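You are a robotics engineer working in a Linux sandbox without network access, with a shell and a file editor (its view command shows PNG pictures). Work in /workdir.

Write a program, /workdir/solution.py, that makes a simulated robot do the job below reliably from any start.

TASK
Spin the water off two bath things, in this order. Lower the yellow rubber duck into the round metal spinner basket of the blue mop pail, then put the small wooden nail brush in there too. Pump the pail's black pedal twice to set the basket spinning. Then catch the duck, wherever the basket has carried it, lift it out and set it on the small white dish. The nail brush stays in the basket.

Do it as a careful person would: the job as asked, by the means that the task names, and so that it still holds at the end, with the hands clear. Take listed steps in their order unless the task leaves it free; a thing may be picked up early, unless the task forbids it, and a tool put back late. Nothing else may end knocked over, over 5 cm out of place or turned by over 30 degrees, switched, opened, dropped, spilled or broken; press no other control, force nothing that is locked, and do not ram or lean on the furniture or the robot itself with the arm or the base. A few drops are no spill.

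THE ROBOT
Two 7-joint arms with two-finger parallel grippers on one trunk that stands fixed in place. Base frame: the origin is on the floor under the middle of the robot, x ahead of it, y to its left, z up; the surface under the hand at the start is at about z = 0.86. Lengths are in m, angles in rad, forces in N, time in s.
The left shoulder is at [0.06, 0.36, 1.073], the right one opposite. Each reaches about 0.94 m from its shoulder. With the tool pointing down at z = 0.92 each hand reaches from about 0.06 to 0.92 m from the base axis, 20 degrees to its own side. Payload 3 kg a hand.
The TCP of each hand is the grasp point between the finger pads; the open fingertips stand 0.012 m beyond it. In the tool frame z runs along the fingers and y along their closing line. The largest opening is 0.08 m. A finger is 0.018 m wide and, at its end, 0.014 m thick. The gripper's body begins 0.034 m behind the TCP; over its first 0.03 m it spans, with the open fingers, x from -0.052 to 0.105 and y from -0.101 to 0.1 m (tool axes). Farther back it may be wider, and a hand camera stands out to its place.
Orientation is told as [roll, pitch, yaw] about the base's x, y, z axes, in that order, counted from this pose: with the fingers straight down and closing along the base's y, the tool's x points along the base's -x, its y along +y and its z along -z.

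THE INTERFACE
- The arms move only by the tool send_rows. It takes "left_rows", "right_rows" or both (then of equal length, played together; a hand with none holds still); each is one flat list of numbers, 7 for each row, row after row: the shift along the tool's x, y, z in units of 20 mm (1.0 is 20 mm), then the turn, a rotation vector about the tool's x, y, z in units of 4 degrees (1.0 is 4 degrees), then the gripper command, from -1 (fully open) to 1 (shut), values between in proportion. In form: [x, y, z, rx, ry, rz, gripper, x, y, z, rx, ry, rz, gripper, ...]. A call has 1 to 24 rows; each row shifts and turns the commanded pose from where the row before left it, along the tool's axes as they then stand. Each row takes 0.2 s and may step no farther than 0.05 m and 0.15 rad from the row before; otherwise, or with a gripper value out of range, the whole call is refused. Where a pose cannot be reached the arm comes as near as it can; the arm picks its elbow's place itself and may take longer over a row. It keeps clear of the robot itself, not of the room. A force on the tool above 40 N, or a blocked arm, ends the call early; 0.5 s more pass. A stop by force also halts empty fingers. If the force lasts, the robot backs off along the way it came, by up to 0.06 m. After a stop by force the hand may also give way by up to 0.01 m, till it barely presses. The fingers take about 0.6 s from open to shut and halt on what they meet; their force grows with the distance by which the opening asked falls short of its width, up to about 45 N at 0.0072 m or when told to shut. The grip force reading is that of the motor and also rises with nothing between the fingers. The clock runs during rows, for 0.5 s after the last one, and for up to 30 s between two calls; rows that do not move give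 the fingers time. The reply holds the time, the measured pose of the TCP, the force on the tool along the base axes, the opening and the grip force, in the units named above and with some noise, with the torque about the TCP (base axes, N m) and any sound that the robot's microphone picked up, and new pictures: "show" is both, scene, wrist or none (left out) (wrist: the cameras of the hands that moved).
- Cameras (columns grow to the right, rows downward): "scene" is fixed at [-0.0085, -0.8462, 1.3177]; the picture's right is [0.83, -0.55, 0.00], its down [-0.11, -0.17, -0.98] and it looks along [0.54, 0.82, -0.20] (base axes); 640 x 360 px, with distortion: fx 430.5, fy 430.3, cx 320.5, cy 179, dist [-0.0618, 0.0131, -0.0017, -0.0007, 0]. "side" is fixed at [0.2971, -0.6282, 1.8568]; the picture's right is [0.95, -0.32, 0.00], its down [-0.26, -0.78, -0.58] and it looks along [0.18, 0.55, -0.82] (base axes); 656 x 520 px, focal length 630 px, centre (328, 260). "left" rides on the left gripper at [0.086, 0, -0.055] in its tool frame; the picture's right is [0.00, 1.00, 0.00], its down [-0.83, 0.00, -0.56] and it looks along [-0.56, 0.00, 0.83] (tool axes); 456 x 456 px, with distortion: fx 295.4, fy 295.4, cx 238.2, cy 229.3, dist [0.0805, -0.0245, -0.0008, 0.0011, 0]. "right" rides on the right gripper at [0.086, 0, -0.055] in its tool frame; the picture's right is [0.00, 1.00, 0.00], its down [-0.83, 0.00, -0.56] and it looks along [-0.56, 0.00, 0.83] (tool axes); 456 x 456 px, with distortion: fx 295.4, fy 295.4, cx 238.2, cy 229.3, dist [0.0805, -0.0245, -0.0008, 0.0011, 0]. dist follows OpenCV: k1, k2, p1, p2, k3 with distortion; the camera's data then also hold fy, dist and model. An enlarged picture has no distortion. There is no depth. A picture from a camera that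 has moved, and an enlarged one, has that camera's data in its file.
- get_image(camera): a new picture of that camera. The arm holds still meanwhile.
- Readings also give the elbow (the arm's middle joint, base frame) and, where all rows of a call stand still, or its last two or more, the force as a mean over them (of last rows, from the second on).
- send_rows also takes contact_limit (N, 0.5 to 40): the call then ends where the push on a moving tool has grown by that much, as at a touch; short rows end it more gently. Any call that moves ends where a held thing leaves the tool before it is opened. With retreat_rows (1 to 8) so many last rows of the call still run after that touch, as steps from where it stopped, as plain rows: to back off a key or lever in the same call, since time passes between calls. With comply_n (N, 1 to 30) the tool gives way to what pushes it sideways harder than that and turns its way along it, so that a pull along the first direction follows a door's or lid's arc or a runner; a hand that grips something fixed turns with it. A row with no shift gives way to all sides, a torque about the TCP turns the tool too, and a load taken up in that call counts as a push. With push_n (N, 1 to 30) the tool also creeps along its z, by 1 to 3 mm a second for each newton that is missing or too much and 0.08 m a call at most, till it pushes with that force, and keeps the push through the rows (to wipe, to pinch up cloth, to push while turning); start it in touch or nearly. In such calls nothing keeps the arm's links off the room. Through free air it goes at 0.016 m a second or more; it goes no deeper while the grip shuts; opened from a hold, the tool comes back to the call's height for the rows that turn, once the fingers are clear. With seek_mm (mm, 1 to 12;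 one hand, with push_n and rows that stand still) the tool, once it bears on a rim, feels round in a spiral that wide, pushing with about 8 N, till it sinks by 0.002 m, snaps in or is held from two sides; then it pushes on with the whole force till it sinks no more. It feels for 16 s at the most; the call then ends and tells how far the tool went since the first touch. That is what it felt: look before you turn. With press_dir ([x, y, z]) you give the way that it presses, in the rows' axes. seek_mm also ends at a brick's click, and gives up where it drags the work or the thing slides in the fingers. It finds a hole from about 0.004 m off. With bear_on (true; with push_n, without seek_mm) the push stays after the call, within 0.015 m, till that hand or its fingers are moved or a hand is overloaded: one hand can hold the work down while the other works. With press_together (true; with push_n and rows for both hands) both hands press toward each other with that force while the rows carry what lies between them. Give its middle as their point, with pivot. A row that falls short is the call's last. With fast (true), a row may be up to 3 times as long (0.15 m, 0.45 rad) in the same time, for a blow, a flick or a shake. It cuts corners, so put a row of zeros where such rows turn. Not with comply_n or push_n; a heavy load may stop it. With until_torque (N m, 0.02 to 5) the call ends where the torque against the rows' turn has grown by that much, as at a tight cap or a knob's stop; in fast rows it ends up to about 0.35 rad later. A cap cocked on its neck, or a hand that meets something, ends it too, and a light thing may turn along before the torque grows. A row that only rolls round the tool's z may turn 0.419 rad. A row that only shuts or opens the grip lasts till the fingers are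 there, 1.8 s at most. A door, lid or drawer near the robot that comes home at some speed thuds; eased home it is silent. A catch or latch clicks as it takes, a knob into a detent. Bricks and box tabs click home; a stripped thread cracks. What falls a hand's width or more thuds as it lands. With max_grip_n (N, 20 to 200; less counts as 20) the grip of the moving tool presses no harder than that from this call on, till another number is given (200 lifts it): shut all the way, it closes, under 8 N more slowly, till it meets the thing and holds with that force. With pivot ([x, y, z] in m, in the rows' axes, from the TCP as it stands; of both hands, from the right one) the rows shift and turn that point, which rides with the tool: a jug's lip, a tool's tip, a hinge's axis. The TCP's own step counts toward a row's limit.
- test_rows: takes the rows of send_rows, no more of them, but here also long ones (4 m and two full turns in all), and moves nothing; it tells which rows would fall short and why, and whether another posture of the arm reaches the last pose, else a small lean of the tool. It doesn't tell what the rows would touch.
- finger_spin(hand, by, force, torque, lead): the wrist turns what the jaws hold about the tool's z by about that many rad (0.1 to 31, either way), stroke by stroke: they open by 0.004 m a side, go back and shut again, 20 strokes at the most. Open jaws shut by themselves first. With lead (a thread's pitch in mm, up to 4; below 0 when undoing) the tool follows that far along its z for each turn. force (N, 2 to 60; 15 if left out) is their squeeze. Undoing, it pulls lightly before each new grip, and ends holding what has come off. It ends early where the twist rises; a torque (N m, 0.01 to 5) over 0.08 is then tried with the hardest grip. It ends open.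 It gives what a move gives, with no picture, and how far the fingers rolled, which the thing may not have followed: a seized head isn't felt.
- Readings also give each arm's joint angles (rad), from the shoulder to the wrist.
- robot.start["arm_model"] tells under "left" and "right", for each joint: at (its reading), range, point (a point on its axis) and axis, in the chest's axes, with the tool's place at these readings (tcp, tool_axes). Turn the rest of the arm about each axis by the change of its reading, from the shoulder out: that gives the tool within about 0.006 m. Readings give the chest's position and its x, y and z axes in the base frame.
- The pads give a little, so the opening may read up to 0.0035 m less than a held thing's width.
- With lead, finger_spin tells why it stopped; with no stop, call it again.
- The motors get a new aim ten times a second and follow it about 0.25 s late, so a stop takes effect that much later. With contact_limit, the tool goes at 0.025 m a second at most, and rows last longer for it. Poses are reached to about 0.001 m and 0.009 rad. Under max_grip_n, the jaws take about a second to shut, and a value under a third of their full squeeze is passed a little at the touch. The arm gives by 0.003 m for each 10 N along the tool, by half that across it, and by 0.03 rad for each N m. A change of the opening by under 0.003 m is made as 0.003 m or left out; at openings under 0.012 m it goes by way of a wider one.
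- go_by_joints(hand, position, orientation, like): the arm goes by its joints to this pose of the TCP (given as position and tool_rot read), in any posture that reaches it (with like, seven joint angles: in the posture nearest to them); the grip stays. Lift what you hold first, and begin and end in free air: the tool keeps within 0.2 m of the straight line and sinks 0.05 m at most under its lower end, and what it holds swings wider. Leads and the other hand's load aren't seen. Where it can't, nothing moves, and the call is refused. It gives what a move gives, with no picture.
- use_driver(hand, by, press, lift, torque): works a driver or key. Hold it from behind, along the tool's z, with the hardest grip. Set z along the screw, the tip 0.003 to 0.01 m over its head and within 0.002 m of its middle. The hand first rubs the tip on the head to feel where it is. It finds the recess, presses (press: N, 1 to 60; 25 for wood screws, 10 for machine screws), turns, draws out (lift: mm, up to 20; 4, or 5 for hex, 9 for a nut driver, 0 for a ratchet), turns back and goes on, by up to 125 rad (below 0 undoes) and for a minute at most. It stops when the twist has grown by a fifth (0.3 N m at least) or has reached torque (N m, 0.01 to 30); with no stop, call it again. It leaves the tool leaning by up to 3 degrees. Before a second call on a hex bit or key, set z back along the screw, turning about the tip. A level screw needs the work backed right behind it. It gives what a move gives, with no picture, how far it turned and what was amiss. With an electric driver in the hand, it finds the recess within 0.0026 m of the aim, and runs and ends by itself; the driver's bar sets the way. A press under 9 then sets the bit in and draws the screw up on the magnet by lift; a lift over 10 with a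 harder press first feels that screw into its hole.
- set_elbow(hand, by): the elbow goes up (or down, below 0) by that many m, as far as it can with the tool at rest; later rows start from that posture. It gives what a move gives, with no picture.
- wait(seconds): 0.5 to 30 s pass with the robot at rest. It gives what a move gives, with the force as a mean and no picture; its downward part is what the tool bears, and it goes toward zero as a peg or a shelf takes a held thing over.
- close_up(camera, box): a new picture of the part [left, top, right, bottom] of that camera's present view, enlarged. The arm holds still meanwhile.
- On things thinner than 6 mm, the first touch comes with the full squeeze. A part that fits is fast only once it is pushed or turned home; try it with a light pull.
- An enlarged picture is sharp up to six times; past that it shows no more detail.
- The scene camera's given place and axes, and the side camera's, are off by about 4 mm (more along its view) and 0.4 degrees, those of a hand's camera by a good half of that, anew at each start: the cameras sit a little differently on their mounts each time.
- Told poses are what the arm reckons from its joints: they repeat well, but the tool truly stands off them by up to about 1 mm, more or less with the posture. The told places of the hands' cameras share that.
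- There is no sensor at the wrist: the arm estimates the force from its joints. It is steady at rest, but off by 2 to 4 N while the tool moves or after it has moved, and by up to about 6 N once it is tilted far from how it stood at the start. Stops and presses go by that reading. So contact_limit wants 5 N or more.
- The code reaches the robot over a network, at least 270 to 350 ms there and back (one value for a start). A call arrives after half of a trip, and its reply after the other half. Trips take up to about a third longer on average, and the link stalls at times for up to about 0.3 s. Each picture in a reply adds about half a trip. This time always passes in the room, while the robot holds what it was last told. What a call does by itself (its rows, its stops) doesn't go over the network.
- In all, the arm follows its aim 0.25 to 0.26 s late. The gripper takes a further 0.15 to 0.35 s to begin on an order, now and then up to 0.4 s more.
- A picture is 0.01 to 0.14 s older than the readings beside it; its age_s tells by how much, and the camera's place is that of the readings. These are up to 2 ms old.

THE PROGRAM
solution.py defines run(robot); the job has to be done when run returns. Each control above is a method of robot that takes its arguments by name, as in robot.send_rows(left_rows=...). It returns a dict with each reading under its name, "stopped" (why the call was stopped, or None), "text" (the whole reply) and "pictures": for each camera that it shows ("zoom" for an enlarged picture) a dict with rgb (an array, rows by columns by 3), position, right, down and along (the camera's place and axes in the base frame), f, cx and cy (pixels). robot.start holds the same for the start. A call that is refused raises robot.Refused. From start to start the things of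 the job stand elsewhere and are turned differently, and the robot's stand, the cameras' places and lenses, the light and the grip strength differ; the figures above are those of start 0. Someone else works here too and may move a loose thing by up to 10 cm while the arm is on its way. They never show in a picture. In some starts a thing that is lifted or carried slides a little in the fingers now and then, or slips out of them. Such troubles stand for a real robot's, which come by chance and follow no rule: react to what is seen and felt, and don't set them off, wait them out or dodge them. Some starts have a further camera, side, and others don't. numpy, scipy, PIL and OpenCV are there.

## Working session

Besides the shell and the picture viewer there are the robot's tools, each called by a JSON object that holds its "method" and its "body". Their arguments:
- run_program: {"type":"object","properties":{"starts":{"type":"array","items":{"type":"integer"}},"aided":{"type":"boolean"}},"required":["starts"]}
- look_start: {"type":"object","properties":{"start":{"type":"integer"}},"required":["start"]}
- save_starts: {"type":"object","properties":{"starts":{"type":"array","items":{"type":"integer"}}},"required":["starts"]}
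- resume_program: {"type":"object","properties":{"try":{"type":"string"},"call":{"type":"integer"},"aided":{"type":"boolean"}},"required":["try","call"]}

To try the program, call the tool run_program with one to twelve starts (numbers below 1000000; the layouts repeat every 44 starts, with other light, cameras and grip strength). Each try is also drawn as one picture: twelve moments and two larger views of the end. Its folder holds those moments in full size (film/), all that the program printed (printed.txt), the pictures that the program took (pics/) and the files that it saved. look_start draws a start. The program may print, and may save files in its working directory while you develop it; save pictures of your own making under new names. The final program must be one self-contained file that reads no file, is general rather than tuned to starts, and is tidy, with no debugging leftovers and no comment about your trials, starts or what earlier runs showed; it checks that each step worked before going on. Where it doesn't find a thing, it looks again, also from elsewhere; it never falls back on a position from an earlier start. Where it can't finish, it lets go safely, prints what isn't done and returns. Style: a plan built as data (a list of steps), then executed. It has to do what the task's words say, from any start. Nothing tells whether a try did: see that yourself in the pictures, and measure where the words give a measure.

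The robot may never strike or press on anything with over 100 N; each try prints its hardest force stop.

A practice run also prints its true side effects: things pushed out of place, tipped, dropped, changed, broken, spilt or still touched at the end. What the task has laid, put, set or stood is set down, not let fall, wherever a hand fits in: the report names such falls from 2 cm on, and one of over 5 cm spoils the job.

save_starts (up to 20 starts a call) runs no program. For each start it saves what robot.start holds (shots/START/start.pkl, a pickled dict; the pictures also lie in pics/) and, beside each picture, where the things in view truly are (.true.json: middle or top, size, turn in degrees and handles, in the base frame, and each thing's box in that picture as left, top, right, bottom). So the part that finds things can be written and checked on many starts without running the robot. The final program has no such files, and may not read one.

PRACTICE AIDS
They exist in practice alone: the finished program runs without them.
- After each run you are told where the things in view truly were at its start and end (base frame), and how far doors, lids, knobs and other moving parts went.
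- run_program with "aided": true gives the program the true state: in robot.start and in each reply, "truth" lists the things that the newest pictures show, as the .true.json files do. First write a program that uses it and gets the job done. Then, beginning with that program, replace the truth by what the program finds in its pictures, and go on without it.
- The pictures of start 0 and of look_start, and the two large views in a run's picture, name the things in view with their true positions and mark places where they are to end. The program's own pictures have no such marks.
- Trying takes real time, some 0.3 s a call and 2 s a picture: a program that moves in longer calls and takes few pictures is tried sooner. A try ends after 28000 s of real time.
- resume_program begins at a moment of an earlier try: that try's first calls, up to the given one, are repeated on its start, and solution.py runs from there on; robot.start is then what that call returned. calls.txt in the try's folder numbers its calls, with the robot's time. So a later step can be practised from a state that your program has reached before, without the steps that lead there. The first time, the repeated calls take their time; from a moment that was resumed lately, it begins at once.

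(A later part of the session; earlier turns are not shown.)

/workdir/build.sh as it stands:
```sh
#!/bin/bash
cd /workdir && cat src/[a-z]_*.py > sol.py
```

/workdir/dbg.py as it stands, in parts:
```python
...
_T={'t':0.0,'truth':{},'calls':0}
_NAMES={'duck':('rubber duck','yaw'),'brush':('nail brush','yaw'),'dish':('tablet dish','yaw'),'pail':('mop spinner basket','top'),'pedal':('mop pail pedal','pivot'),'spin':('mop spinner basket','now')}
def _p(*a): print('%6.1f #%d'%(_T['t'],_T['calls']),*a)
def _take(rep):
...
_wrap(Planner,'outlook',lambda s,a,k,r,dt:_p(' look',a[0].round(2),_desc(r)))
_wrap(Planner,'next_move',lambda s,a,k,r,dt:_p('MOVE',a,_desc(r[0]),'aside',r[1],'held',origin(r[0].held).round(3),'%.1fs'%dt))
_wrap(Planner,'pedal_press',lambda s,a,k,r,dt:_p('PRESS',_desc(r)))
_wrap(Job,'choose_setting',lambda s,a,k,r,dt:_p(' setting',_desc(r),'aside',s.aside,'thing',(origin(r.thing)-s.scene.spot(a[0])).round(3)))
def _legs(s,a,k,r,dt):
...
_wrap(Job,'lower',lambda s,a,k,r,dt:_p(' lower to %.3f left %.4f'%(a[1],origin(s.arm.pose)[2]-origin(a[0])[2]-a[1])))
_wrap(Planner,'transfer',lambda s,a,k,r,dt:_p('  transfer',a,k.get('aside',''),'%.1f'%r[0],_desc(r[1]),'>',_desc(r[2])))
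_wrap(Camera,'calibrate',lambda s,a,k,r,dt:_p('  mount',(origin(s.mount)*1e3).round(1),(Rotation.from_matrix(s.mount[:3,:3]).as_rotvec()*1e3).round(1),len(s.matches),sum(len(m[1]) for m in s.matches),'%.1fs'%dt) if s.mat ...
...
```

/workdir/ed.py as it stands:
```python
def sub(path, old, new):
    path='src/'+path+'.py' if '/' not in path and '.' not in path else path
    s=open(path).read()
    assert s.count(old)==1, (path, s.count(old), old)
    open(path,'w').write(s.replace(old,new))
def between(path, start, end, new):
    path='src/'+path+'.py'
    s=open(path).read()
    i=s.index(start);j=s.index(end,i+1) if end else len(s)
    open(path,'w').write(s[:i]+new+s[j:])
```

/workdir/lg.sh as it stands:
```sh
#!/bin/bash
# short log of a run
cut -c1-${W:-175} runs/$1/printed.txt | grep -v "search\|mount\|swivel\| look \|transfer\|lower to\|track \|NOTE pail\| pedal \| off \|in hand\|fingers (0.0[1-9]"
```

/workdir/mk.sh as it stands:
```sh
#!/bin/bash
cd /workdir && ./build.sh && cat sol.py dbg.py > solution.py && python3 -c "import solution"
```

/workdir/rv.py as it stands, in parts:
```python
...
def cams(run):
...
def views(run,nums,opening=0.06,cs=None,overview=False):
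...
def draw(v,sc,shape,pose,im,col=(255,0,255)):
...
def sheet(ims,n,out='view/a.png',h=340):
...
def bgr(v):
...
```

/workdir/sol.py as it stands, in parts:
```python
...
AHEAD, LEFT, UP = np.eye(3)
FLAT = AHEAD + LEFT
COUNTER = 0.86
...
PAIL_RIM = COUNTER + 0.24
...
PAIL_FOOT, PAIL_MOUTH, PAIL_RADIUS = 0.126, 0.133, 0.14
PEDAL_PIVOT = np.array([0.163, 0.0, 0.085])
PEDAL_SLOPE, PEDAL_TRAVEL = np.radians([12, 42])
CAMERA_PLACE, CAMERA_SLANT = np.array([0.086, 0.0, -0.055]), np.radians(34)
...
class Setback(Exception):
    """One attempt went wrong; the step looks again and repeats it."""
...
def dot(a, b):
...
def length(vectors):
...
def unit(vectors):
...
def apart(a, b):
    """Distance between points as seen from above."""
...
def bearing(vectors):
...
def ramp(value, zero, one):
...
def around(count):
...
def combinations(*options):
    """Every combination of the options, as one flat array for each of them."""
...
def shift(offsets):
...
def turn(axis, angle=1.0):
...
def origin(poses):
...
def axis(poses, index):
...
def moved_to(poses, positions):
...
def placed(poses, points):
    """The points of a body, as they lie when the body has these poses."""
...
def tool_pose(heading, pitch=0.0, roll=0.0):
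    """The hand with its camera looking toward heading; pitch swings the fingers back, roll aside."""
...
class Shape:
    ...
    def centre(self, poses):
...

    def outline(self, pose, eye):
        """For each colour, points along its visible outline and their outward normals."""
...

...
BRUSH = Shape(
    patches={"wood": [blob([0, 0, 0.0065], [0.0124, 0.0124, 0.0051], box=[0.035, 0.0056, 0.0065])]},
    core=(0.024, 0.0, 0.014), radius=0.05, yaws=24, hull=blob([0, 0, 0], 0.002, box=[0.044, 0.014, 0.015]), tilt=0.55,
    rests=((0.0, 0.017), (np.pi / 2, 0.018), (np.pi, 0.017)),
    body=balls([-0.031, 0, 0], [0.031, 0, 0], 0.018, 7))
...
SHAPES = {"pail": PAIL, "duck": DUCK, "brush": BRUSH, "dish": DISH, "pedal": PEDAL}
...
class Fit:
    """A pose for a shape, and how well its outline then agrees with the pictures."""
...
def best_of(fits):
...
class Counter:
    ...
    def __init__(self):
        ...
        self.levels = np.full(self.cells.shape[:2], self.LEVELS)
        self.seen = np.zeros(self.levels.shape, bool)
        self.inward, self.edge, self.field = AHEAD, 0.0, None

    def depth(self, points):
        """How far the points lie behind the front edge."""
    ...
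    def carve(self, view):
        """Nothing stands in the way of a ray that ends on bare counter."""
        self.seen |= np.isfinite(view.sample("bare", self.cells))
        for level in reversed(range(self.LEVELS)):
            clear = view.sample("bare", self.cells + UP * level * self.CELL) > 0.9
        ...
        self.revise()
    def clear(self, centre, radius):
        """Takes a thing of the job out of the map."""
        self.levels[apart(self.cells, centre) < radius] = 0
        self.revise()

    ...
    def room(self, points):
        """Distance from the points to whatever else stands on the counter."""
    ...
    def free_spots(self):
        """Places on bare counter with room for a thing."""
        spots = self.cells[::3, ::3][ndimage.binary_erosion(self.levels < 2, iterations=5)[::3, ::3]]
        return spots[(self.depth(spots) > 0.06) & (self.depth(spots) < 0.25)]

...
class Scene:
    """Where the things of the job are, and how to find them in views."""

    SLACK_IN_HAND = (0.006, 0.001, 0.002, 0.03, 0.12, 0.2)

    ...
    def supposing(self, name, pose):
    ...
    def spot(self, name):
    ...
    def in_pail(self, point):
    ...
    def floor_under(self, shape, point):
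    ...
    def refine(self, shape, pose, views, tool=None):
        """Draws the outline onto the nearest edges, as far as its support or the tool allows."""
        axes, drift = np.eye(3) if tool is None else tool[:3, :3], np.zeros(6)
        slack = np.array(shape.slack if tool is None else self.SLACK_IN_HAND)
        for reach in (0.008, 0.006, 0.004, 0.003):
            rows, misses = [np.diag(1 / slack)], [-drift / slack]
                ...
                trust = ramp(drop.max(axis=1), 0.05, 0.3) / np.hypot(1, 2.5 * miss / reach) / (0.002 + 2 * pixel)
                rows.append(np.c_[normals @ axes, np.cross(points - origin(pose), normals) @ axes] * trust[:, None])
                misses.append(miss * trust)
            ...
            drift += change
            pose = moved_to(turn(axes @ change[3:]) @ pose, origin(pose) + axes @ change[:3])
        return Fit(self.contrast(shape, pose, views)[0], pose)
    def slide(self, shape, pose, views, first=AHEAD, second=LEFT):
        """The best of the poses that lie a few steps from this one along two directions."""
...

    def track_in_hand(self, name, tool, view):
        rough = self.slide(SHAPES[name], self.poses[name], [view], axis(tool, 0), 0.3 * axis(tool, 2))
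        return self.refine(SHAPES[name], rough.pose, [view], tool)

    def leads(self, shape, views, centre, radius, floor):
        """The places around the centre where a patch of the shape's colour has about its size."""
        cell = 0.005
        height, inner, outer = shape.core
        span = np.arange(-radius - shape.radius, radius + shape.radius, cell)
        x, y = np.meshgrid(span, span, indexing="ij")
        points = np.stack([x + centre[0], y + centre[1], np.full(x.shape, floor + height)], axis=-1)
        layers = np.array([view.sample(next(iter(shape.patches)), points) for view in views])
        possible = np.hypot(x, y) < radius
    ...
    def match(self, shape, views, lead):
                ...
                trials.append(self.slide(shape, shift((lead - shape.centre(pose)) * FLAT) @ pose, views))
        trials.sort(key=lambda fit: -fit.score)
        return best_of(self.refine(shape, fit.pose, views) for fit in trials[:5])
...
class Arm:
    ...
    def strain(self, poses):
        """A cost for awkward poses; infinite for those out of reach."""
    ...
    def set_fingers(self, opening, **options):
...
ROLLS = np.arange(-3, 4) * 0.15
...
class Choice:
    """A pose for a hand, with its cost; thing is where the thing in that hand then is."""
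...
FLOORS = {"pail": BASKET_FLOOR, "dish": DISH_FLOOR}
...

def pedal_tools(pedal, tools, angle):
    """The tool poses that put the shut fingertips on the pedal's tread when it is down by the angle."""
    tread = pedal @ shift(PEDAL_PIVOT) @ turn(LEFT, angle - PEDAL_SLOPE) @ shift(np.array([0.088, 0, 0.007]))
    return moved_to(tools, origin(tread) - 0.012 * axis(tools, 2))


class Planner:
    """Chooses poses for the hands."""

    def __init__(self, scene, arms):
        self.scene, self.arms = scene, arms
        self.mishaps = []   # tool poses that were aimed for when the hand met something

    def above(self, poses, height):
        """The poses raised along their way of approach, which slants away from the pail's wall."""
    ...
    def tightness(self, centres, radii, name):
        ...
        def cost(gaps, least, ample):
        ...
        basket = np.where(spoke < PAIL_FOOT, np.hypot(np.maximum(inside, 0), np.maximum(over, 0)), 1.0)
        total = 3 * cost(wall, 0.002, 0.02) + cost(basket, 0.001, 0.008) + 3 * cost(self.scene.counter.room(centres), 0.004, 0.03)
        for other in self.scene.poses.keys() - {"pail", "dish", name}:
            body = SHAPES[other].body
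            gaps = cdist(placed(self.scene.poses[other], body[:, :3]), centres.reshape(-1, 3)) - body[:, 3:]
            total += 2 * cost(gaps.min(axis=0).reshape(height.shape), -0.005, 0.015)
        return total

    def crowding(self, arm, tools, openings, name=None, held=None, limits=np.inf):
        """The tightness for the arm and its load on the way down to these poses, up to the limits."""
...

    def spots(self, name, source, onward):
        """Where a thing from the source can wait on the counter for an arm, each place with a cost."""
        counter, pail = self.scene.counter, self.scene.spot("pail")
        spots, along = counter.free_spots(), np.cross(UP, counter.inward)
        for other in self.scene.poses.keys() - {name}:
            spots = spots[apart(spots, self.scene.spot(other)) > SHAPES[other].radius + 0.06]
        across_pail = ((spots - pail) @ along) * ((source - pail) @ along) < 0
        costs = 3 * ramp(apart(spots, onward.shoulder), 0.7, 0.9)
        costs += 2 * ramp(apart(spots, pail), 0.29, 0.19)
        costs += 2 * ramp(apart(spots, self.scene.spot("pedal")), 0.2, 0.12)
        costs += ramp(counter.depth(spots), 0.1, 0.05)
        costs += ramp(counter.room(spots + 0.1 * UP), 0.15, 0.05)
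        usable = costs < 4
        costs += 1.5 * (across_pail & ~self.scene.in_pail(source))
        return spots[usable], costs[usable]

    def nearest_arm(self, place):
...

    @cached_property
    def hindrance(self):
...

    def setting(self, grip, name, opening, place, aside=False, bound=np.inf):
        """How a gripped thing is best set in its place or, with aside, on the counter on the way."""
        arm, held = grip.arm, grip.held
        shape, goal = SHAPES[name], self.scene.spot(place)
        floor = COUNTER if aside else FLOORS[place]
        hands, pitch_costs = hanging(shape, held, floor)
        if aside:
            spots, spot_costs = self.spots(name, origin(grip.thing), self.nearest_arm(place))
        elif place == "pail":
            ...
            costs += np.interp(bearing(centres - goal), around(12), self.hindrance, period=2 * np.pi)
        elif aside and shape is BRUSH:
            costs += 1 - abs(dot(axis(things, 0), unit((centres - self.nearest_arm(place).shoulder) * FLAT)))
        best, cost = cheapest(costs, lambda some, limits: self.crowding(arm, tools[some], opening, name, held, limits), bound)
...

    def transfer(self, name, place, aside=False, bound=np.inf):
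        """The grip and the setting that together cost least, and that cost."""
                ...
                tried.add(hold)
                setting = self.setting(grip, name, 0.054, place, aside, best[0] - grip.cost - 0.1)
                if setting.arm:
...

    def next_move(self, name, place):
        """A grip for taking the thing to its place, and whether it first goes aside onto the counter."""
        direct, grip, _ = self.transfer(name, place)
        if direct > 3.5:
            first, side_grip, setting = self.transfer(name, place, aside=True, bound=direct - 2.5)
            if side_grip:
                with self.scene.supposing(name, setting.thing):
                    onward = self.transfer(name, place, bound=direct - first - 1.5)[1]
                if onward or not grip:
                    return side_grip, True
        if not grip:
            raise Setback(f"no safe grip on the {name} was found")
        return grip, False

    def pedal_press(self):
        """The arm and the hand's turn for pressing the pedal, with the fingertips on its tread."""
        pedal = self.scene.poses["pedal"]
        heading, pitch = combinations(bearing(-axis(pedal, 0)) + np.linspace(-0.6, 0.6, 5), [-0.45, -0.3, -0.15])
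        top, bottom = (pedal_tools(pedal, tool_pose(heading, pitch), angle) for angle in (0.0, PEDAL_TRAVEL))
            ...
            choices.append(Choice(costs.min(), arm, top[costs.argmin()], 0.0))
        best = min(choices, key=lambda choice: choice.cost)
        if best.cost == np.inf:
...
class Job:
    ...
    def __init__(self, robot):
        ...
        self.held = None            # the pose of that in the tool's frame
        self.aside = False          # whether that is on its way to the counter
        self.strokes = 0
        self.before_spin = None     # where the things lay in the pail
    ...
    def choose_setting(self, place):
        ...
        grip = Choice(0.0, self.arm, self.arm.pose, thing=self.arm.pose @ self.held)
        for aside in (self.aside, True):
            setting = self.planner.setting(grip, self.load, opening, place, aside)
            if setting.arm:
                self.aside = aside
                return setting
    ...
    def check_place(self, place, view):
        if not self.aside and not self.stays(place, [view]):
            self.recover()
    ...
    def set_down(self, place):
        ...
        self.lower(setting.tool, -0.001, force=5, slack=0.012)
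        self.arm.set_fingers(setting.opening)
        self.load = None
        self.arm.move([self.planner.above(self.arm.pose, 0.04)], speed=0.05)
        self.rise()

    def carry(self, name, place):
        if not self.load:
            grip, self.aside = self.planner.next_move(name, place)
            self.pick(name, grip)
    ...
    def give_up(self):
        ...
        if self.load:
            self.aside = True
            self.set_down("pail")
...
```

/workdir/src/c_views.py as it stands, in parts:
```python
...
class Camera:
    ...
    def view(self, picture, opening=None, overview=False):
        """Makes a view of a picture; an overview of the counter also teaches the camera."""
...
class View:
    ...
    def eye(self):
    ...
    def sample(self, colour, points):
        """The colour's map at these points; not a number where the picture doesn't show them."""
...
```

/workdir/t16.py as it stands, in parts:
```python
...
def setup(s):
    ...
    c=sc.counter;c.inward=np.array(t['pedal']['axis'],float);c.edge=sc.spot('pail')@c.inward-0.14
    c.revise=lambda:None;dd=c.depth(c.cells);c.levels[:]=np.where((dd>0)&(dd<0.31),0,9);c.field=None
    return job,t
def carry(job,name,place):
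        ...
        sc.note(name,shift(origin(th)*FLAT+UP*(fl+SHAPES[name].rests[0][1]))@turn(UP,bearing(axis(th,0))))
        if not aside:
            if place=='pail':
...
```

```bash
cd /workdir && python3 - <<'E'
from ed import *
between('d_scene','    def track_in_hand(','    def leads(','''    def track_in_hand(self, name, tool, view):
        """Fits a held thing, which may have slid or swung about the fingers' closing line."""
        shape, held = SHAPES[name], np.linalg.inv(tool) @ self.poses[name]
        trials = []
        for swing in np.linspace(-0.6, 0.6, 7):
            pose = tool @ turn(LEFT, swing) @ held
            rough = self.slide(shape, pose, [view], 0.4 * axis(tool, 0), 0.3 * axis(tool, 2))
            fit = self.refine(shape, rough.pose, [view], tool)
            trials.append(Fit(fit.score * (1 - 0.2 * abs(swing)), fit.pose))
        return best_of(trials)

''')
sub('d_scene','''        axes, drift = np.eye(3) if tool is None else tool[:3, :3], np.zeros(6)
        slack = np.array(shape.slack if tool is None else self.SLACK_IN_HAND)
''','''        frame = shift(origin(pose)) if tool is None else tool
        pivot, axes, drift = origin(frame), frame[:3, :3], np.zeros(6)
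        slack = np.array(shape.slack if tool is None else self.SLACK_IN_HAND)
''')
sub('d_scene','np.cross(points - origin(pose), normals)','np.cross(points - pivot, normals)')
sub('d_scene','pose = moved_to(turn(axes @ change[3:]) @ pose, origin(pose) + axes @ change[:3])','pose = shift(pivot + axes @ change[:3]) @ turn(axes @ change[3:]) @ shift(-pivot) @ pose')
sub('d_scene','SLACK_IN_HAND = (0.006, 0.001, 0.002, 0.03, 0.12, 0.2)','SLACK_IN_HAND = (0.004, 0.001, 0.002, 0.03, 0.12, 0.2)')
E
./build.sh; cat > t29.py <<'E'
"""in-hand replay"""
from rv import *
import time
def tool_of(v):
    along=np.array([-np.sin(CAMERA_SLANT),0,np.cos(CAMERA_SLANT)]);c=shift(CAMERA_PLACE);c[:3,:3]=np.c_[LEFT,np.cross(along,LEFT),along]
    return v.told@np.linalg.inv(c)
run='runs/025_start23';sc=Scene();ims=[]
def rest(name,x,y,yaw):return shift(np.array([x,y,COUNTER+SHAPES[name].rests[0][1]]))@turn(UP,np.radians(yaw))
for name,pose,grip,nums,op in (('duck',rest('duck',0.759,0.588,-31),62,(64,67,71),0.046),('duck',rest('duck',0.884,0.264,-55),41,(44,45,49),0.046),('brush',rest('brush',0.714,0.177,-21),87,(90,91,95),0.035)):
    cs=cams(run);g=views(run,[grip],op,cs)[0];held=np.linalg.inv(tool_of(g))@pose;h0=held
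    for v in views(run,nums,op,cs):
        tool=tool_of(v);sc.poses={name:tool@held};t=time.time();f=sc.track_in_hand(name,tool,v);held=np.linalg.inv(tool)@f.pose
        print(v.name,'%.2f'%f.score,placed(f.pose,np.array([[0,0,0.0375*(name=='duck')]]))[0].round(4),'yaw %.0f tilt %.0f'%(np.degrees(bearing(axis(f.pose,0))),np.degrees(np.arccos(f.pose[2,2]))),origin(held).round(4),np.degrees(Rotation.from_matrix(held[:3,:3]@h0[:3,:3].T).as_rotvec()).round(0),'%.2fs'%(time.time()-t))
        im=bgr(v);draw(v,sc,SHAPES[name],f.pose,im);ims.append(im)
sheet(ims,3,h=380)
E
python3 t29.py; grep "in hand" runs/025_start23/printed.txt | head -6 | cut -c1-170
```

```text
64l 0.42 [0.7622 0.5901 0.9285] yaw -31 tilt 0 [-0.0138 -0.0146  0.0486] [0. 0. 0.] 0.09s
67l 0.39 [ 0.7742 -0.0265  1.1672] yaw -72 tilt 25 [-0.0025 -0.0132  0.0573] [ 0. 11. -6.] 0.09s
71l 0.38 [ 0.7596 -0.0147  1.0279] yaw -72 tilt 13 [-0.0044 -0.0132  0.0631] [-0. 12. -4.] 0.08s
44l 0.40 [0.884  0.2644 0.9227] yaw -53 tilt 2 [0.0363 0.0118 0.0439] [ 0.  2. -1.] 0.10s
45l 0.41 [0.7693 0.5889 0.9434] yaw -29 tilt 3 [0.0369 0.0117 0.0435] [ 0.  3. -2.] 0.09s
49l 0.39 [0.7684 0.5882 0.9204] yaw -29 tilt 13 [0.0379 0.0113 0.0429] [ 0.  4. -2.] 0.10s
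90l 0.28 [0.7163 0.1774 0.901 ] yaw -21 tilt 13 [-0.0292  0.0001  0.0153] [  0. -12.   0.] 0.03s
91l 0.36 [0.7472 0.7161 0.9178] yaw 43 tilt 14 [-0.0331 -0.0007  0.0188] [  0. -14.   2.] 0.03s
95l 0.37 [0.7454 0.7145 0.8975] yaw 43 tilt 16 [-0.0325 -0.001   0.0173] [  0. -15.   2.] 0.03s
 125.5 #28  in hand 0.45 duck (0.887 0.266 0.885) yaw -54 up 1.00 ERR 2.1 -2.5 -0.2 yaw 1 tilt 1 held [0.0322 0.0136 0.0468]
 128.9 #29  in hand 0.46 duck (0.773 0.592 0.905) yaw -31 up 1.00 ERR 3.6 -0.9 -1.5 yaw -1 tilt 1 held [0.0307 0.0134 0.0487]
 176.7 #44  in hand 0.46 duck (0.762 0.589 0.891) yaw -30 up 1.00 ERR 2.6 -0.5 5.9 yaw 2 tilt 0 held [-0.015  -0.0141  0.0492]
 184.7 #46  in hand 0.29 duck (0.785 -0.032 1.141) yaw -75 up 0.95 ERR 2.0 2.0 13.9 yaw -10 tilt 32 held [-0.0043 -0.0136  0.0496]
 248.7 #64  in hand 0.45 brush (0.710 0.180 0.902) yaw -21 up 1.00 ERR 0.0 -1.3 0.7 yaw -0 tilt 0 held [-0.0234 -0.0002  0.0158]
 252.9 #65  in hand 0.44 brush (0.741 0.711 0.919) yaw 45 up 1.00 ERR 2.5 0.3 -2.8 yaw 0 tilt 0 held [-0.0263 -0.0004  0.0188]
```

View /workdir/view/a.png

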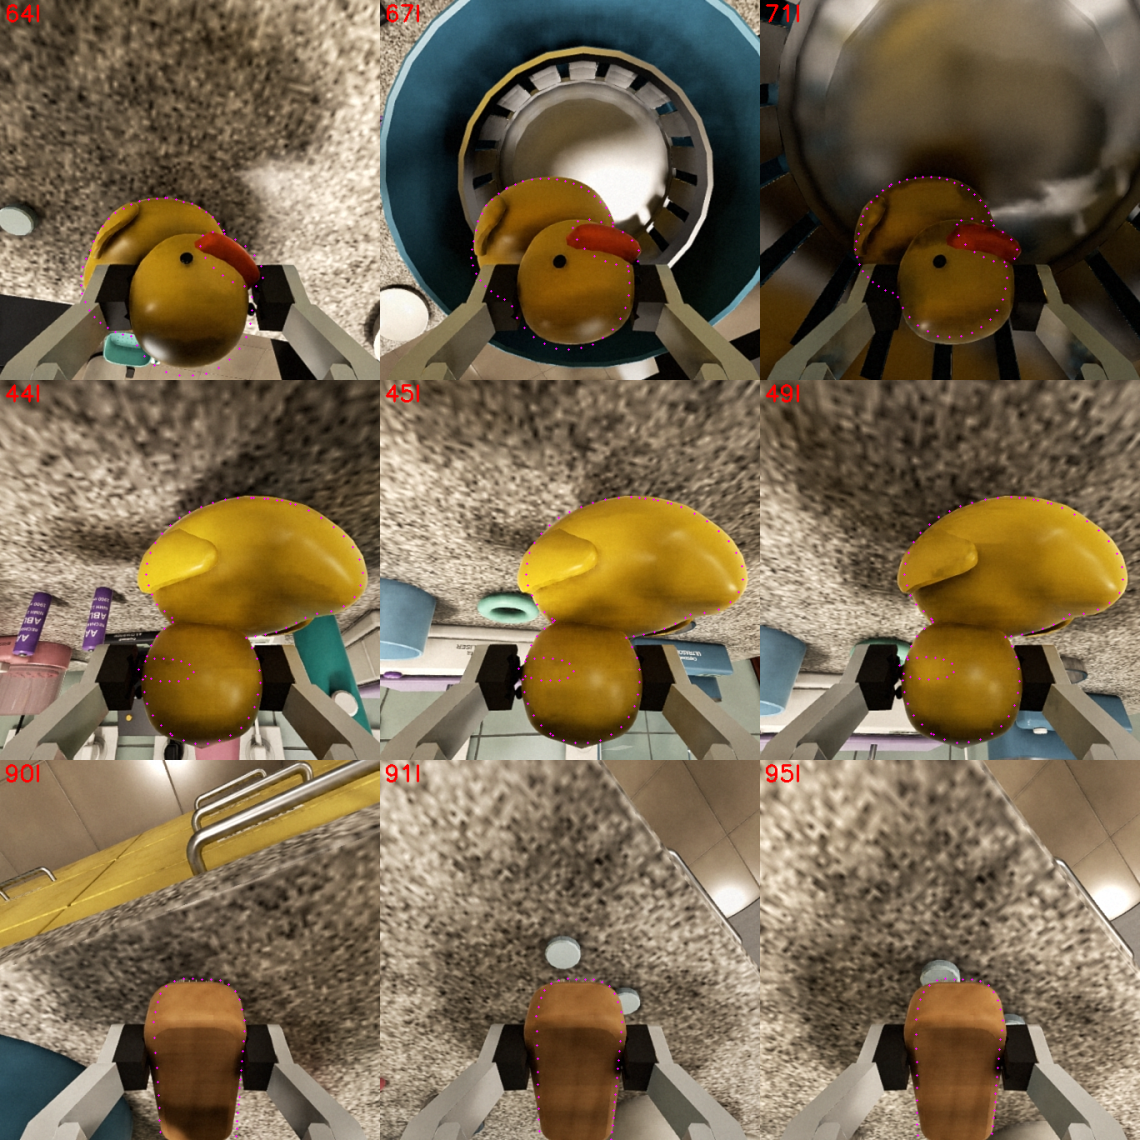

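```bash
cd /workdir && python3 - <<'E'
from ed import *
sub('d_scene','''        for swing in np.linspace(-0.6, 0.6, 7):''','''        for swing in np.arange(-2, 3) * 0.25:''')
sub('d_scene','Fit(fit.score * (1 - 0.2 * abs(swing)), fit.pose)','Fit(fit.score * (0.78 if swing else 1), fit.pose)')
E
./build.sh; sed -i 's/cs=cams(run);g=/cs=cams(run);views(run,[2,4,5,17,19,20,22,24],0.08,cs,True);g=/' t29.py; python3 t29.py
```

```text
64l 0.48 [0.7621 0.5896 0.9282] yaw -30 tilt 0 [-0.0143 -0.0139  0.0488] [-0. -0. -1.] 0.06s
67l 0.34 [ 0.7734 -0.0269  1.1661] yaw -72 tilt 25 [-0.0036 -0.012   0.0582] [-1. 10. -6.] 0.06s
71l 0.43 [ 0.7586 -0.0152  1.0268] yaw -72 tilt 12 [-0.0055 -0.0119  0.0641] [-1. 12. -4.] 0.07s
44l 0.48 [0.8863 0.2647 0.9214] yaw -54 tilt 2 [0.0349 0.0128 0.0461] [-0.  2. -0.] 0.06s
45l 0.49 [0.7712 0.5902 0.9421] yaw -29 tilt 3 [0.0352 0.0127 0.0458] [-0.  2. -1.] 0.06s
49l 0.47 [0.7701 0.5896 0.9187] yaw -29 tilt 12 [0.0358 0.0125 0.0454] [-0.  3. -2.] 0.07s
90l 0.46 [0.7095 0.1802 0.9011] yaw -21 tilt 0 [-0.0218  0.0002  0.0152] [0. 1. 0.] 0.02s
91l 0.46 [0.7401 0.7098 0.9197] yaw 45 tilt 0 [-0.0236 -0.0001  0.0168] [0. 0. 0.] 0.02s
95l 0.49 [0.7393 0.7094 0.8978] yaw 45 tilt 1 [-0.0246 -0.0002  0.017 ] [ 0. -1.  0.] 0.02s
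```

```bash
cd /workdir && python3 - <<'E'
from ed import *
# pedal
between('f_planner','def pedal_tools(','class Planner','''def pedal_tools(pedal, tools, angle):
    """The tools moved so that the shut fingertips are on the tread, that far down."""
    tread = pedal @ shift(PEDAL_PIVOT) @ turn(LEFT, angle - PEDAL_SLOPE) @ shift(PEDAL_TREAD)
    edge = 0.012 * abs(dot(axis(tools, 1), axis(tread, 2)))[..., None] * axis(tread, 2)
    return moved_to(tools, origin(tread) + edge - 0.012 * axis(tools, 2))


''')
sub('a_geometry','PEDAL_PIVOT = np.array([0.163, 0.0, 0.085])\n','PEDAL_PIVOT, PEDAL_TREAD = np.array([0.163, 0.0, 0.085]), np.array([0.088, 0.0, 0.007])\n')
between('f_planner','        heading, pitch = combinations(bearing(-axis(pedal, 0))','        best = min(choices','''        askew, pitch, roll = combinations(np.arange(-3, 4) * 0.3, [-0.45, -0.3, -0.15], ROLLS[1:-1])
        tools = tool_pose(bearing(-axis(pedal, 0)) + askew, pitch, roll)
        top, bottom = (pedal_tools(pedal, tools, angle) for angle in (0.0, PEDAL_TRAVEL))
        choices = []
        for arm in self.arms:
            costs = 4 * abs(pitch + 0.3) + askew ** 2 + 3 * abs(roll)
            for poses in (top, bottom):
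                costs += arm.strain(poses) + self.crowding(arm, poses, 0.0, "pedal")
            choices.append(Choice(costs.min(), arm, top[costs.argmin()], 0.0))
''')
# maps
sub('d_scene','''        self.seen = np.zeros(self.levels.shape, bool)
''','''        self.seen = np.zeros(self.levels.shape, bool)
        self.clean = np.zeros(self.levels.shape, bool)   # seen bare from so near that small things show
''')
sub('d_scene','''        self.seen |= np.isfinite(view.sample("bare", self.cells))
''','''        bare = view.sample("bare", self.cells)
        self.seen |= np.isfinite(bare)
        self.clean |= (bare > 0.9) & (length(self.cells - view.eye) < 0.52)
''')
sub('d_scene','''        self.levels[apart(self.cells, centre) < radius] = 0
''','''        under = apart(self.cells, centre) < radius
        self.levels[under], self.clean[under] = 0, True
''')
sub('d_scene','''        spots = self.cells[::3, ::3][ndimage.binary_erosion(self.levels < 2, iterations=5)[::3, ::3]]
        return spots[(self.depth(spots) > 0.06) & (self.depth(spots) < 0.25)]''','''        roomy = ndimage.distance_transform_edt(self.clean) * self.CELL > 0.045
        spots = self.cells[::3, ::3][roomy[::3, ::3]]
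        return spots[(self.depth(spots) > 0.07) & (self.depth(spots) < 0.25)]''')
sub('f_planner','''        total = 3 * cost(wall, 0.002, 0.02) + cost(basket, 0.001, 0.008) + 3 * cost(self.scene.counter.room(centres), 0.004, 0.03)
''','''        total = 3 * cost(wall, 0.002, 0.02) + cost(basket, 0.001, 0.008)
        total += 3 * cost(self.scene.counter.room(centres), 0.004, 0.03)
        # Thin things can escape the map, and the back of the counter is where things stand.
        far_back = ramp(self.scene.counter.depth(centres) + radii, 0.3, 0.38)
        total += 2 * (far_back * (height - radii < PAIL_RIM)).max(axis=1)
''')
# relays
between('f_planner','    def spots(self','    @cached_property','''    def spots(self, name, source, onward):
        """Where a thing from the source can wait on the counter for an arm, each place with a cost."""
        counter, pail = self.scene.counter, self.scene.spot("pail")
        spots, along = counter.free_spots(), np.cross(UP, counter.inward)
        spots = spots[apart(spots, onward.shoulder) < 0.85]
        for other in self.scene.poses.keys() - {name}:
            spots = spots[apart(spots, self.scene.spot(other)) > SHAPES[other].radius + 0.06]
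        across_pail = ((spots - pail) @ along) * ((source - pail) @ along) < 0
        costs = 2 * ramp(apart(spots, onward.shoulder), 0.7, 0.9) + apart(spots, source)
        costs += 2 * ramp(apart(spots, pail), 0.29, 0.19)
        costs += 2 * ramp(apart(spots, self.scene.spot("pedal")), 0.2, 0.12)
        costs += ramp(counter.depth(spots), 0.13, 0.05)
        costs += ramp(counter.room(spots + 0.1 * UP), 0.15, 0.05)
        return spots, costs + 1.5 * (across_pail & ~self.scene.in_pail(source))

''')
sub('f_planner','''    def setting(self, grip, name, opening, place, aside=False, bound=np.inf):
        """How a gripped thing is best set in its place or, with aside, on the counter on the way."""''','''    def setting(self, grip, name, opening, place, onward=None, bound=np.inf):
        """How a gripped thing is best set in its place, or on the counter for an onward arm."""''')
sub('f_planner','''        floor = COUNTER if aside else FLOORS[place]
        hands,''','''        floor = COUNTER if onward else FLOORS[place]
        hands,''')
sub('f_planner','''        if aside:
            spots, spot_costs = self.spots(name, origin(grip.thing), self.nearest_arm(place))''','''        if onward:
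            spots, spot_costs = self.spots(name, origin(grip.thing), onward)''')
sub('f_planner','''        elif aside and shape is BRUSH:
            costs += 1 - abs(dot(axis(things, 0), unit((centres - self.nearest_arm(place).shoulder) * FLAT)))''','''        elif onward and shape is BRUSH:
            costs += 1 - abs(dot(axis(things, 0), unit((centres - onward.shoulder) * FLAT)))''')
sub('f_planner','def transfer(self, name, place, aside=False, bound=np.inf):','def transfer(self, name, place, onward=None, bound=np.inf):')
sub('f_planner','''        floor = COUNTER if aside else FLOORS[place]
        ranked''','''        floor = COUNTER if onward else FLOORS[place]
        ranked''')
sub('f_planner','place, aside, best[0] - grip.cost - 0.1)','place, onward, best[0] - grip.cost - 0.1)')
between('f_planner','    def next_move(','    def pedal_press','''    def next_move(self, name, place):
        """A grip for taking a thing to its place, and the onward arm if it is first set aside."""
        least, grip, _ = self.transfer(name, place)
        move, bother = (grip, None), 1.5 + 5 * self.relays.count((name, place))
        for onward in sorted(self.arms, key=lambda arm: apart(arm.shoulder, self.scene.spot(place))):
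            if least < bother + 2:
                break
            first, grip, setting = self.transfer(name, place, onward, bound=least - bother - 1)
            if grip:
                with self.scene.supposing(name, SHAPES[name].settled(setting.thing, COUNTER)):
                    second, second_grip, _ = self.transfer(name, place, bound=least - bother - first)
                if second_grip or not move[0]:
                    least, move = first + bother + second, (grip, onward)
        if not move[0]:
            raise Setback(f"no safe grip on the {name} was found")
        return move

''')
sub('f_planner','''        self.mishaps = []   # tool poses that were aimed for when the hand met something
''','''        self.mishaps = []   # tool poses that were aimed for when the hand met something
        self.relays = []    # thing and place, for each time that a thing was set aside on its way
''')
sub('b_shapes','''    def outline(self, pose, eye):''','''    def resting(self, roll, height, yaw, centre, floor):
        """The pose in which it lies on a floor, with its centre of mass over the given one."""
        pose = shift(UP * (floor + height)) @ turn(UP, yaw) @ turn(AHEAD, roll)
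        return shift((centre - self.centre(pose)) * FLAT) @ pose

    def settled(self, pose, floor):
        """How it comes to lie when it is let go in this pose."""
        rest = max(self.rests, key=lambda rest: pose[2, 1:3] @ [np.sin(rest[0]), np.cos(rest[0])])
        return self.resting(*rest, bearing(axis(pose, 0)), self.centre(pose), floor)

    def outline(self, pose, eye):''')
between('d_scene','        trials = []\n        for roll, height in shape.rests:','        trials.sort(','''        floor = self.floor_under(shape, lead)
        trials = [self.slide(shape, shape.resting(*rest, yaw, lead, floor), views)
                  for rest in shape.rests for yaw in around(shape.yaws)]
''')
sub('g_job',"        self.aside = False          # whether that is on its way to the counter\n","        self.onward = None          # the arm for which that is set aside on the counter, if any\n")
sub('g_job','''        for aside in (self.aside, True):
            setting = self.planner.setting(grip, self.load, opening, place, aside)
            if setting.arm:
                self.aside = aside''','''        for onward in (self.onward, self.arm):
            setting = self.planner.setting(grip, self.load, opening, place, onward)
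            if setting.arm:
                self.onward = onward''')
sub('g_job','if not self.aside and not','if not self.onward and not')
sub('g_job','grip, self.aside = self.planner','grip, self.onward = self.planner')
sub('g_job','self.aside = True','self.onward = self.arm')
sub('g_job','''        self.arm.set_fingers(setting.opening)
        self.load = None
''','''        self.arm.set_fingers(setting.opening)
        if self.onward:
            self.planner.relays.append((self.load, place))
        self.load = None
''')
sub('dbg.py',"'aside',s.aside,","'aside',s.onward and s.onward.side,")
sub('dbg.py',"'aside',r[1],","'aside',r[1] and r[1].side,")
sub('dbg.py',"_p('  transfer',a,k.get('aside',''),","_p('  transfer',a[:2],[x.side for x in a[2:]],")
sub('t16.py',"c.field=None","c.field=None;c.clean=c.levels==0")
sub('t16.py',"        if not aside:","        if aside:pl.relays.append((name,place))\n        if not aside:")
E
./build.sh && (python3 t16.py $(seq 0 21) > o1.txt & python3 t16.py $(seq 22 43) > o2.txt; wait); cat o1.txt o2.txt > o.txt;  grep "pedal" o.txt | awk '{print $1,$3,$5,$6}' | tr '\n' ';'; grep -c aside o.txt; grep "aside\|FAIL\|LOOP" o.txt | sed 's/lean//g;s/{[^}]*}//g' | cut -c1-250
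```

```text
0 r 1.4 lean0.30;1 r 1.4 lean0.30;2 r 1.0 lean0.30;3 r 1.0 lean0.30;4 r 1.0 lean0.30;5 r 1.0 lean0.30;6 r 1.0 lean0.30;7 r 1.2 lean0.30;8 r 1.0 lean0.30;9 r 1.0 lean0.30;10 r 1.4 lean0.30;11 r 1.0 lean0.30;12 r 1.0 lean0.30;13 r 1.0 lean0.30;14 r 1.2 lean0.30;15 r 1.0 lean0.30;16 r 2.1 lean0.33;17 l 2.0 lean0.30;18 r 2.2 lean0.33;19 r 1.1 lean0.30;20 r 1.0 lean0.30;21 r 2.1 lean0.33;22 r 1.2 lean0.30;23 r 1.0 lean0.30;24 r 1.2 lean0.30;25 r 1.3 lean0.30;26 r 1.0 lean0.30;27 r 1.2 lean0.30;28 r 1.4 lean0.30;29 l 2.1 lean0.30;30 r 1.0 lean0.30;31 r 1.0 lean0.30;32 r 1.0 lean0.30;33 r 1.2 lean0.30;34 r 1.0 lean0.30;35 r 1.2 lean0.30;36 r 1.0 lean0.30;37 r 1.0 lean0.30;38 r 1.2 lean0.30;39 r 1.0 lean0.30;40 r 2.4 lean0.45;41 r 1.0 lean0.30;42 r 1.0 lean0.30;43 r 1.0 lean0.30;13
8 duck    [aside l c 0.3 0.00 sp0.66 tw 1.2 sk-60 > l c 0.1 0.00 sp0.59 tw 1.3 4.0s]  [l c 0.2 0.15 sp0.59 tw-0.8 sk -0 > l c 1.5 0.15 sp0.68 tw-2.3 0.3s] r0.050 f0 fall0.001
8 brush   [aside l c 0.1 0.00 sp0.49 tw-1.0 sk  0 > l c 2.1 0.00 sp0.54 tw-1.3 4.7s]  [r c 0.5 0.45 sp0.64 tw-0.7 sk  0 > r c 2.0 0.00 sp0.67 tw-1.6 0.7s] r0.050 f-180 fall0.018
9 brush   [aside l c 0.0 0.00 sp0.60 tw 1.0 sk  0 > l c 1.7 0.00 sp0.62 tw 1.6 3.0s]  [r c 0.5 0.45 sp0.63 tw-1.0 sk  0 > r c 1.9 0.00 sp0.66 tw-1.6 0.8s] r0.050 f180 fall0.018
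13 duck    [aside l c 1.2 0.47 sp0.48 tw 1.2 sk-60 > l c 0.8 0.47 sp0.37 tw 1.0 4.9s]  [l c 0.1 0.00 sp0.46 tw 2.1 sk  0 > l c 0.9 0.00 sp0.59 tw 2.4 0.3s] r0.050 f0 fall0.000
19 duck    [aside l c 0.3 0.15 sp0.57 tw-0.6 sk 45 > l c 0.6 0.15 sp0.52 tw-0.6 4.9s]  [r c 0.0 0.00 sp0.61 tw-0.9 sk  0 > r c 1.0 0.00 sp0.53 tw 0.7 0.4s] r0.050 f0 fall0.000
23 duck    [aside l c 0.7 0.45 sp0.67 tw 0.8 sk 45 > l c 0.9 0.45 sp0.56 tw 0.6 4.6s]  [l c 0.4 0.15 sp0.61 tw-2.5 sk 45 > l c 4.6 0.15 sp0.70 tw-2.4 0.3s] r0.044 f-10 fall0.001
23 brush   [aside l c 0.0 0.00 sp0.56 tw 0.7 sk -0 > l c 0.3 0.00 sp0.60 tw 0.7 3.7s]  [l c 0.6 0.45 sp0.52 tw-2.5 sk  0 > l c 8.6 0.45 sp0.69 tw-2.3 2.8s] r0.047 f28 fall0.032
29 duck    [aside l c 0.7 0.15 sp0.33 tw-0.2 sk-30 > l c 0.3 0.15 sp0.37 tw-0.2 3.0s]  [l c 0.2 0.00 sp0.38 tw-2.5 sk 15 > l c 1.0 0.00 sp0.47 tw-2.5 0.3s] r0.050 f-10 fall0.000
31 duck    [aside l c 0.3 0.30 sp0.64 tw 0.6 sk  0 > l c 0.4 0.30 sp0.56 tw 0.7 4.2s]  [l c 0.3 0.15 sp0.59 tw-2.4 sk  0 > l c 1.4 0.15 sp0.68 tw-2.3 0.3s] r0.050 f-0 fall0.001
35 duck    [aside l c 2.2 0.30 sp0.46 tw 1.6 sk 75 > l c 0.6 0.30 sp0.36 tw 1.6 5.3s]  [r c 0.0 0.00 sp0.60 tw 0.7 sk  0 > r c 0.8 0.00 sp0.42 tw 0.8 0.3s] r0.050 f-0 fall0.000
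39 duck    [aside l c 0.7 0.45 sp0.61 tw 1.2 sk-45 > l c 0.7 0.45 sp0.46 tw 0.9 4.6s]  [l c 0.1 0.00 sp0.55 tw-1.5 sk -0 > l c 1.4 0.00 sp0.70 tw-2.2 0.3s] r0.050 f0 fall0.000
39 brush   [aside l c 0.0 0.00 sp0.53 tw 0.1 sk  0 > l c 0.1 0.00 sp0.54 tw 0.6 4.0s]  [r c 1.1 0.30 sp0.70 tw 1.0 sk -0 > r c 2.8 0.15 sp0.61 tw-1.6 1.1s] r0.044 f-180 fall0.018
42 brush   [aside l c 0.0 0.00 sp0.51 tw-0.1 sk  0 > l c 1.7 0.00 sp0.59 tw-1.2 5.1s]  [r c 0.5 0.45 sp0.63 tw-0.6 sk  0 > r c 3.3 0.00 sp0.66 tw-1.6 1.2s] r0.050 f0 fall0.018
```

```bash
cd /workdir && grep "brush" o.txt | awk '{print $1,$NF}' | tr '\n' ' '; python3 - <<'E'
from ed import *
sub('dbg.py',"def _p(*a): print('%6.1f #%d'%(_T['t'],_T['calls']),*a)","""_print=print
def _log(*a):
    with open('log.txt','a') as f:_print(*a,file=f)
def print(*a):
    _log(*a)
    if not a[0].startswith('done'):_print(*[x[:70] for x in a])
def _p(*a): _log('%6.1f #%d'%(_T['t'],_T['calls']),*a)""")
E
sed -i 's#runs/$1/printed.txt#runs/$1/log.txt#; s#| grep -v "search#| grep -v "TEXT.*out of reach\\|search#' lg.sh; ./mk.sh
```

```text
0 fall0.016 1 fall0.018 2 fall0.018 3 fall0.018 4 fall0.018 5 fall0.018 6 fall0.019 7 fall0.019 8 fall0.018 9 fall0.018 10 fall0.019 11 fall0.019 12 fall0.016 13 fall0.016 14 fall0.018 15 fall0.019 16 fall0.018 17 fall0.016 18 fall0.016 19 fall0.018 20 fall0.016 21 fall0.018 22 fall0.018 23 fall0.032 24 fall0.016 25 fall0.018 26 fall0.016 27 fall0.016 28 fall0.018 29 fall0.018 30 fall0.018 31 fall0.016 32 fall0.019 33 fall0.018 34 fall0.019 35 fall0.018 36 fall0.016 37 fall0.016 38 fall0.018 39 fall0.018 40 fall0.018 41 fall0.018 42 fall0.018 43 fall0.016 
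```

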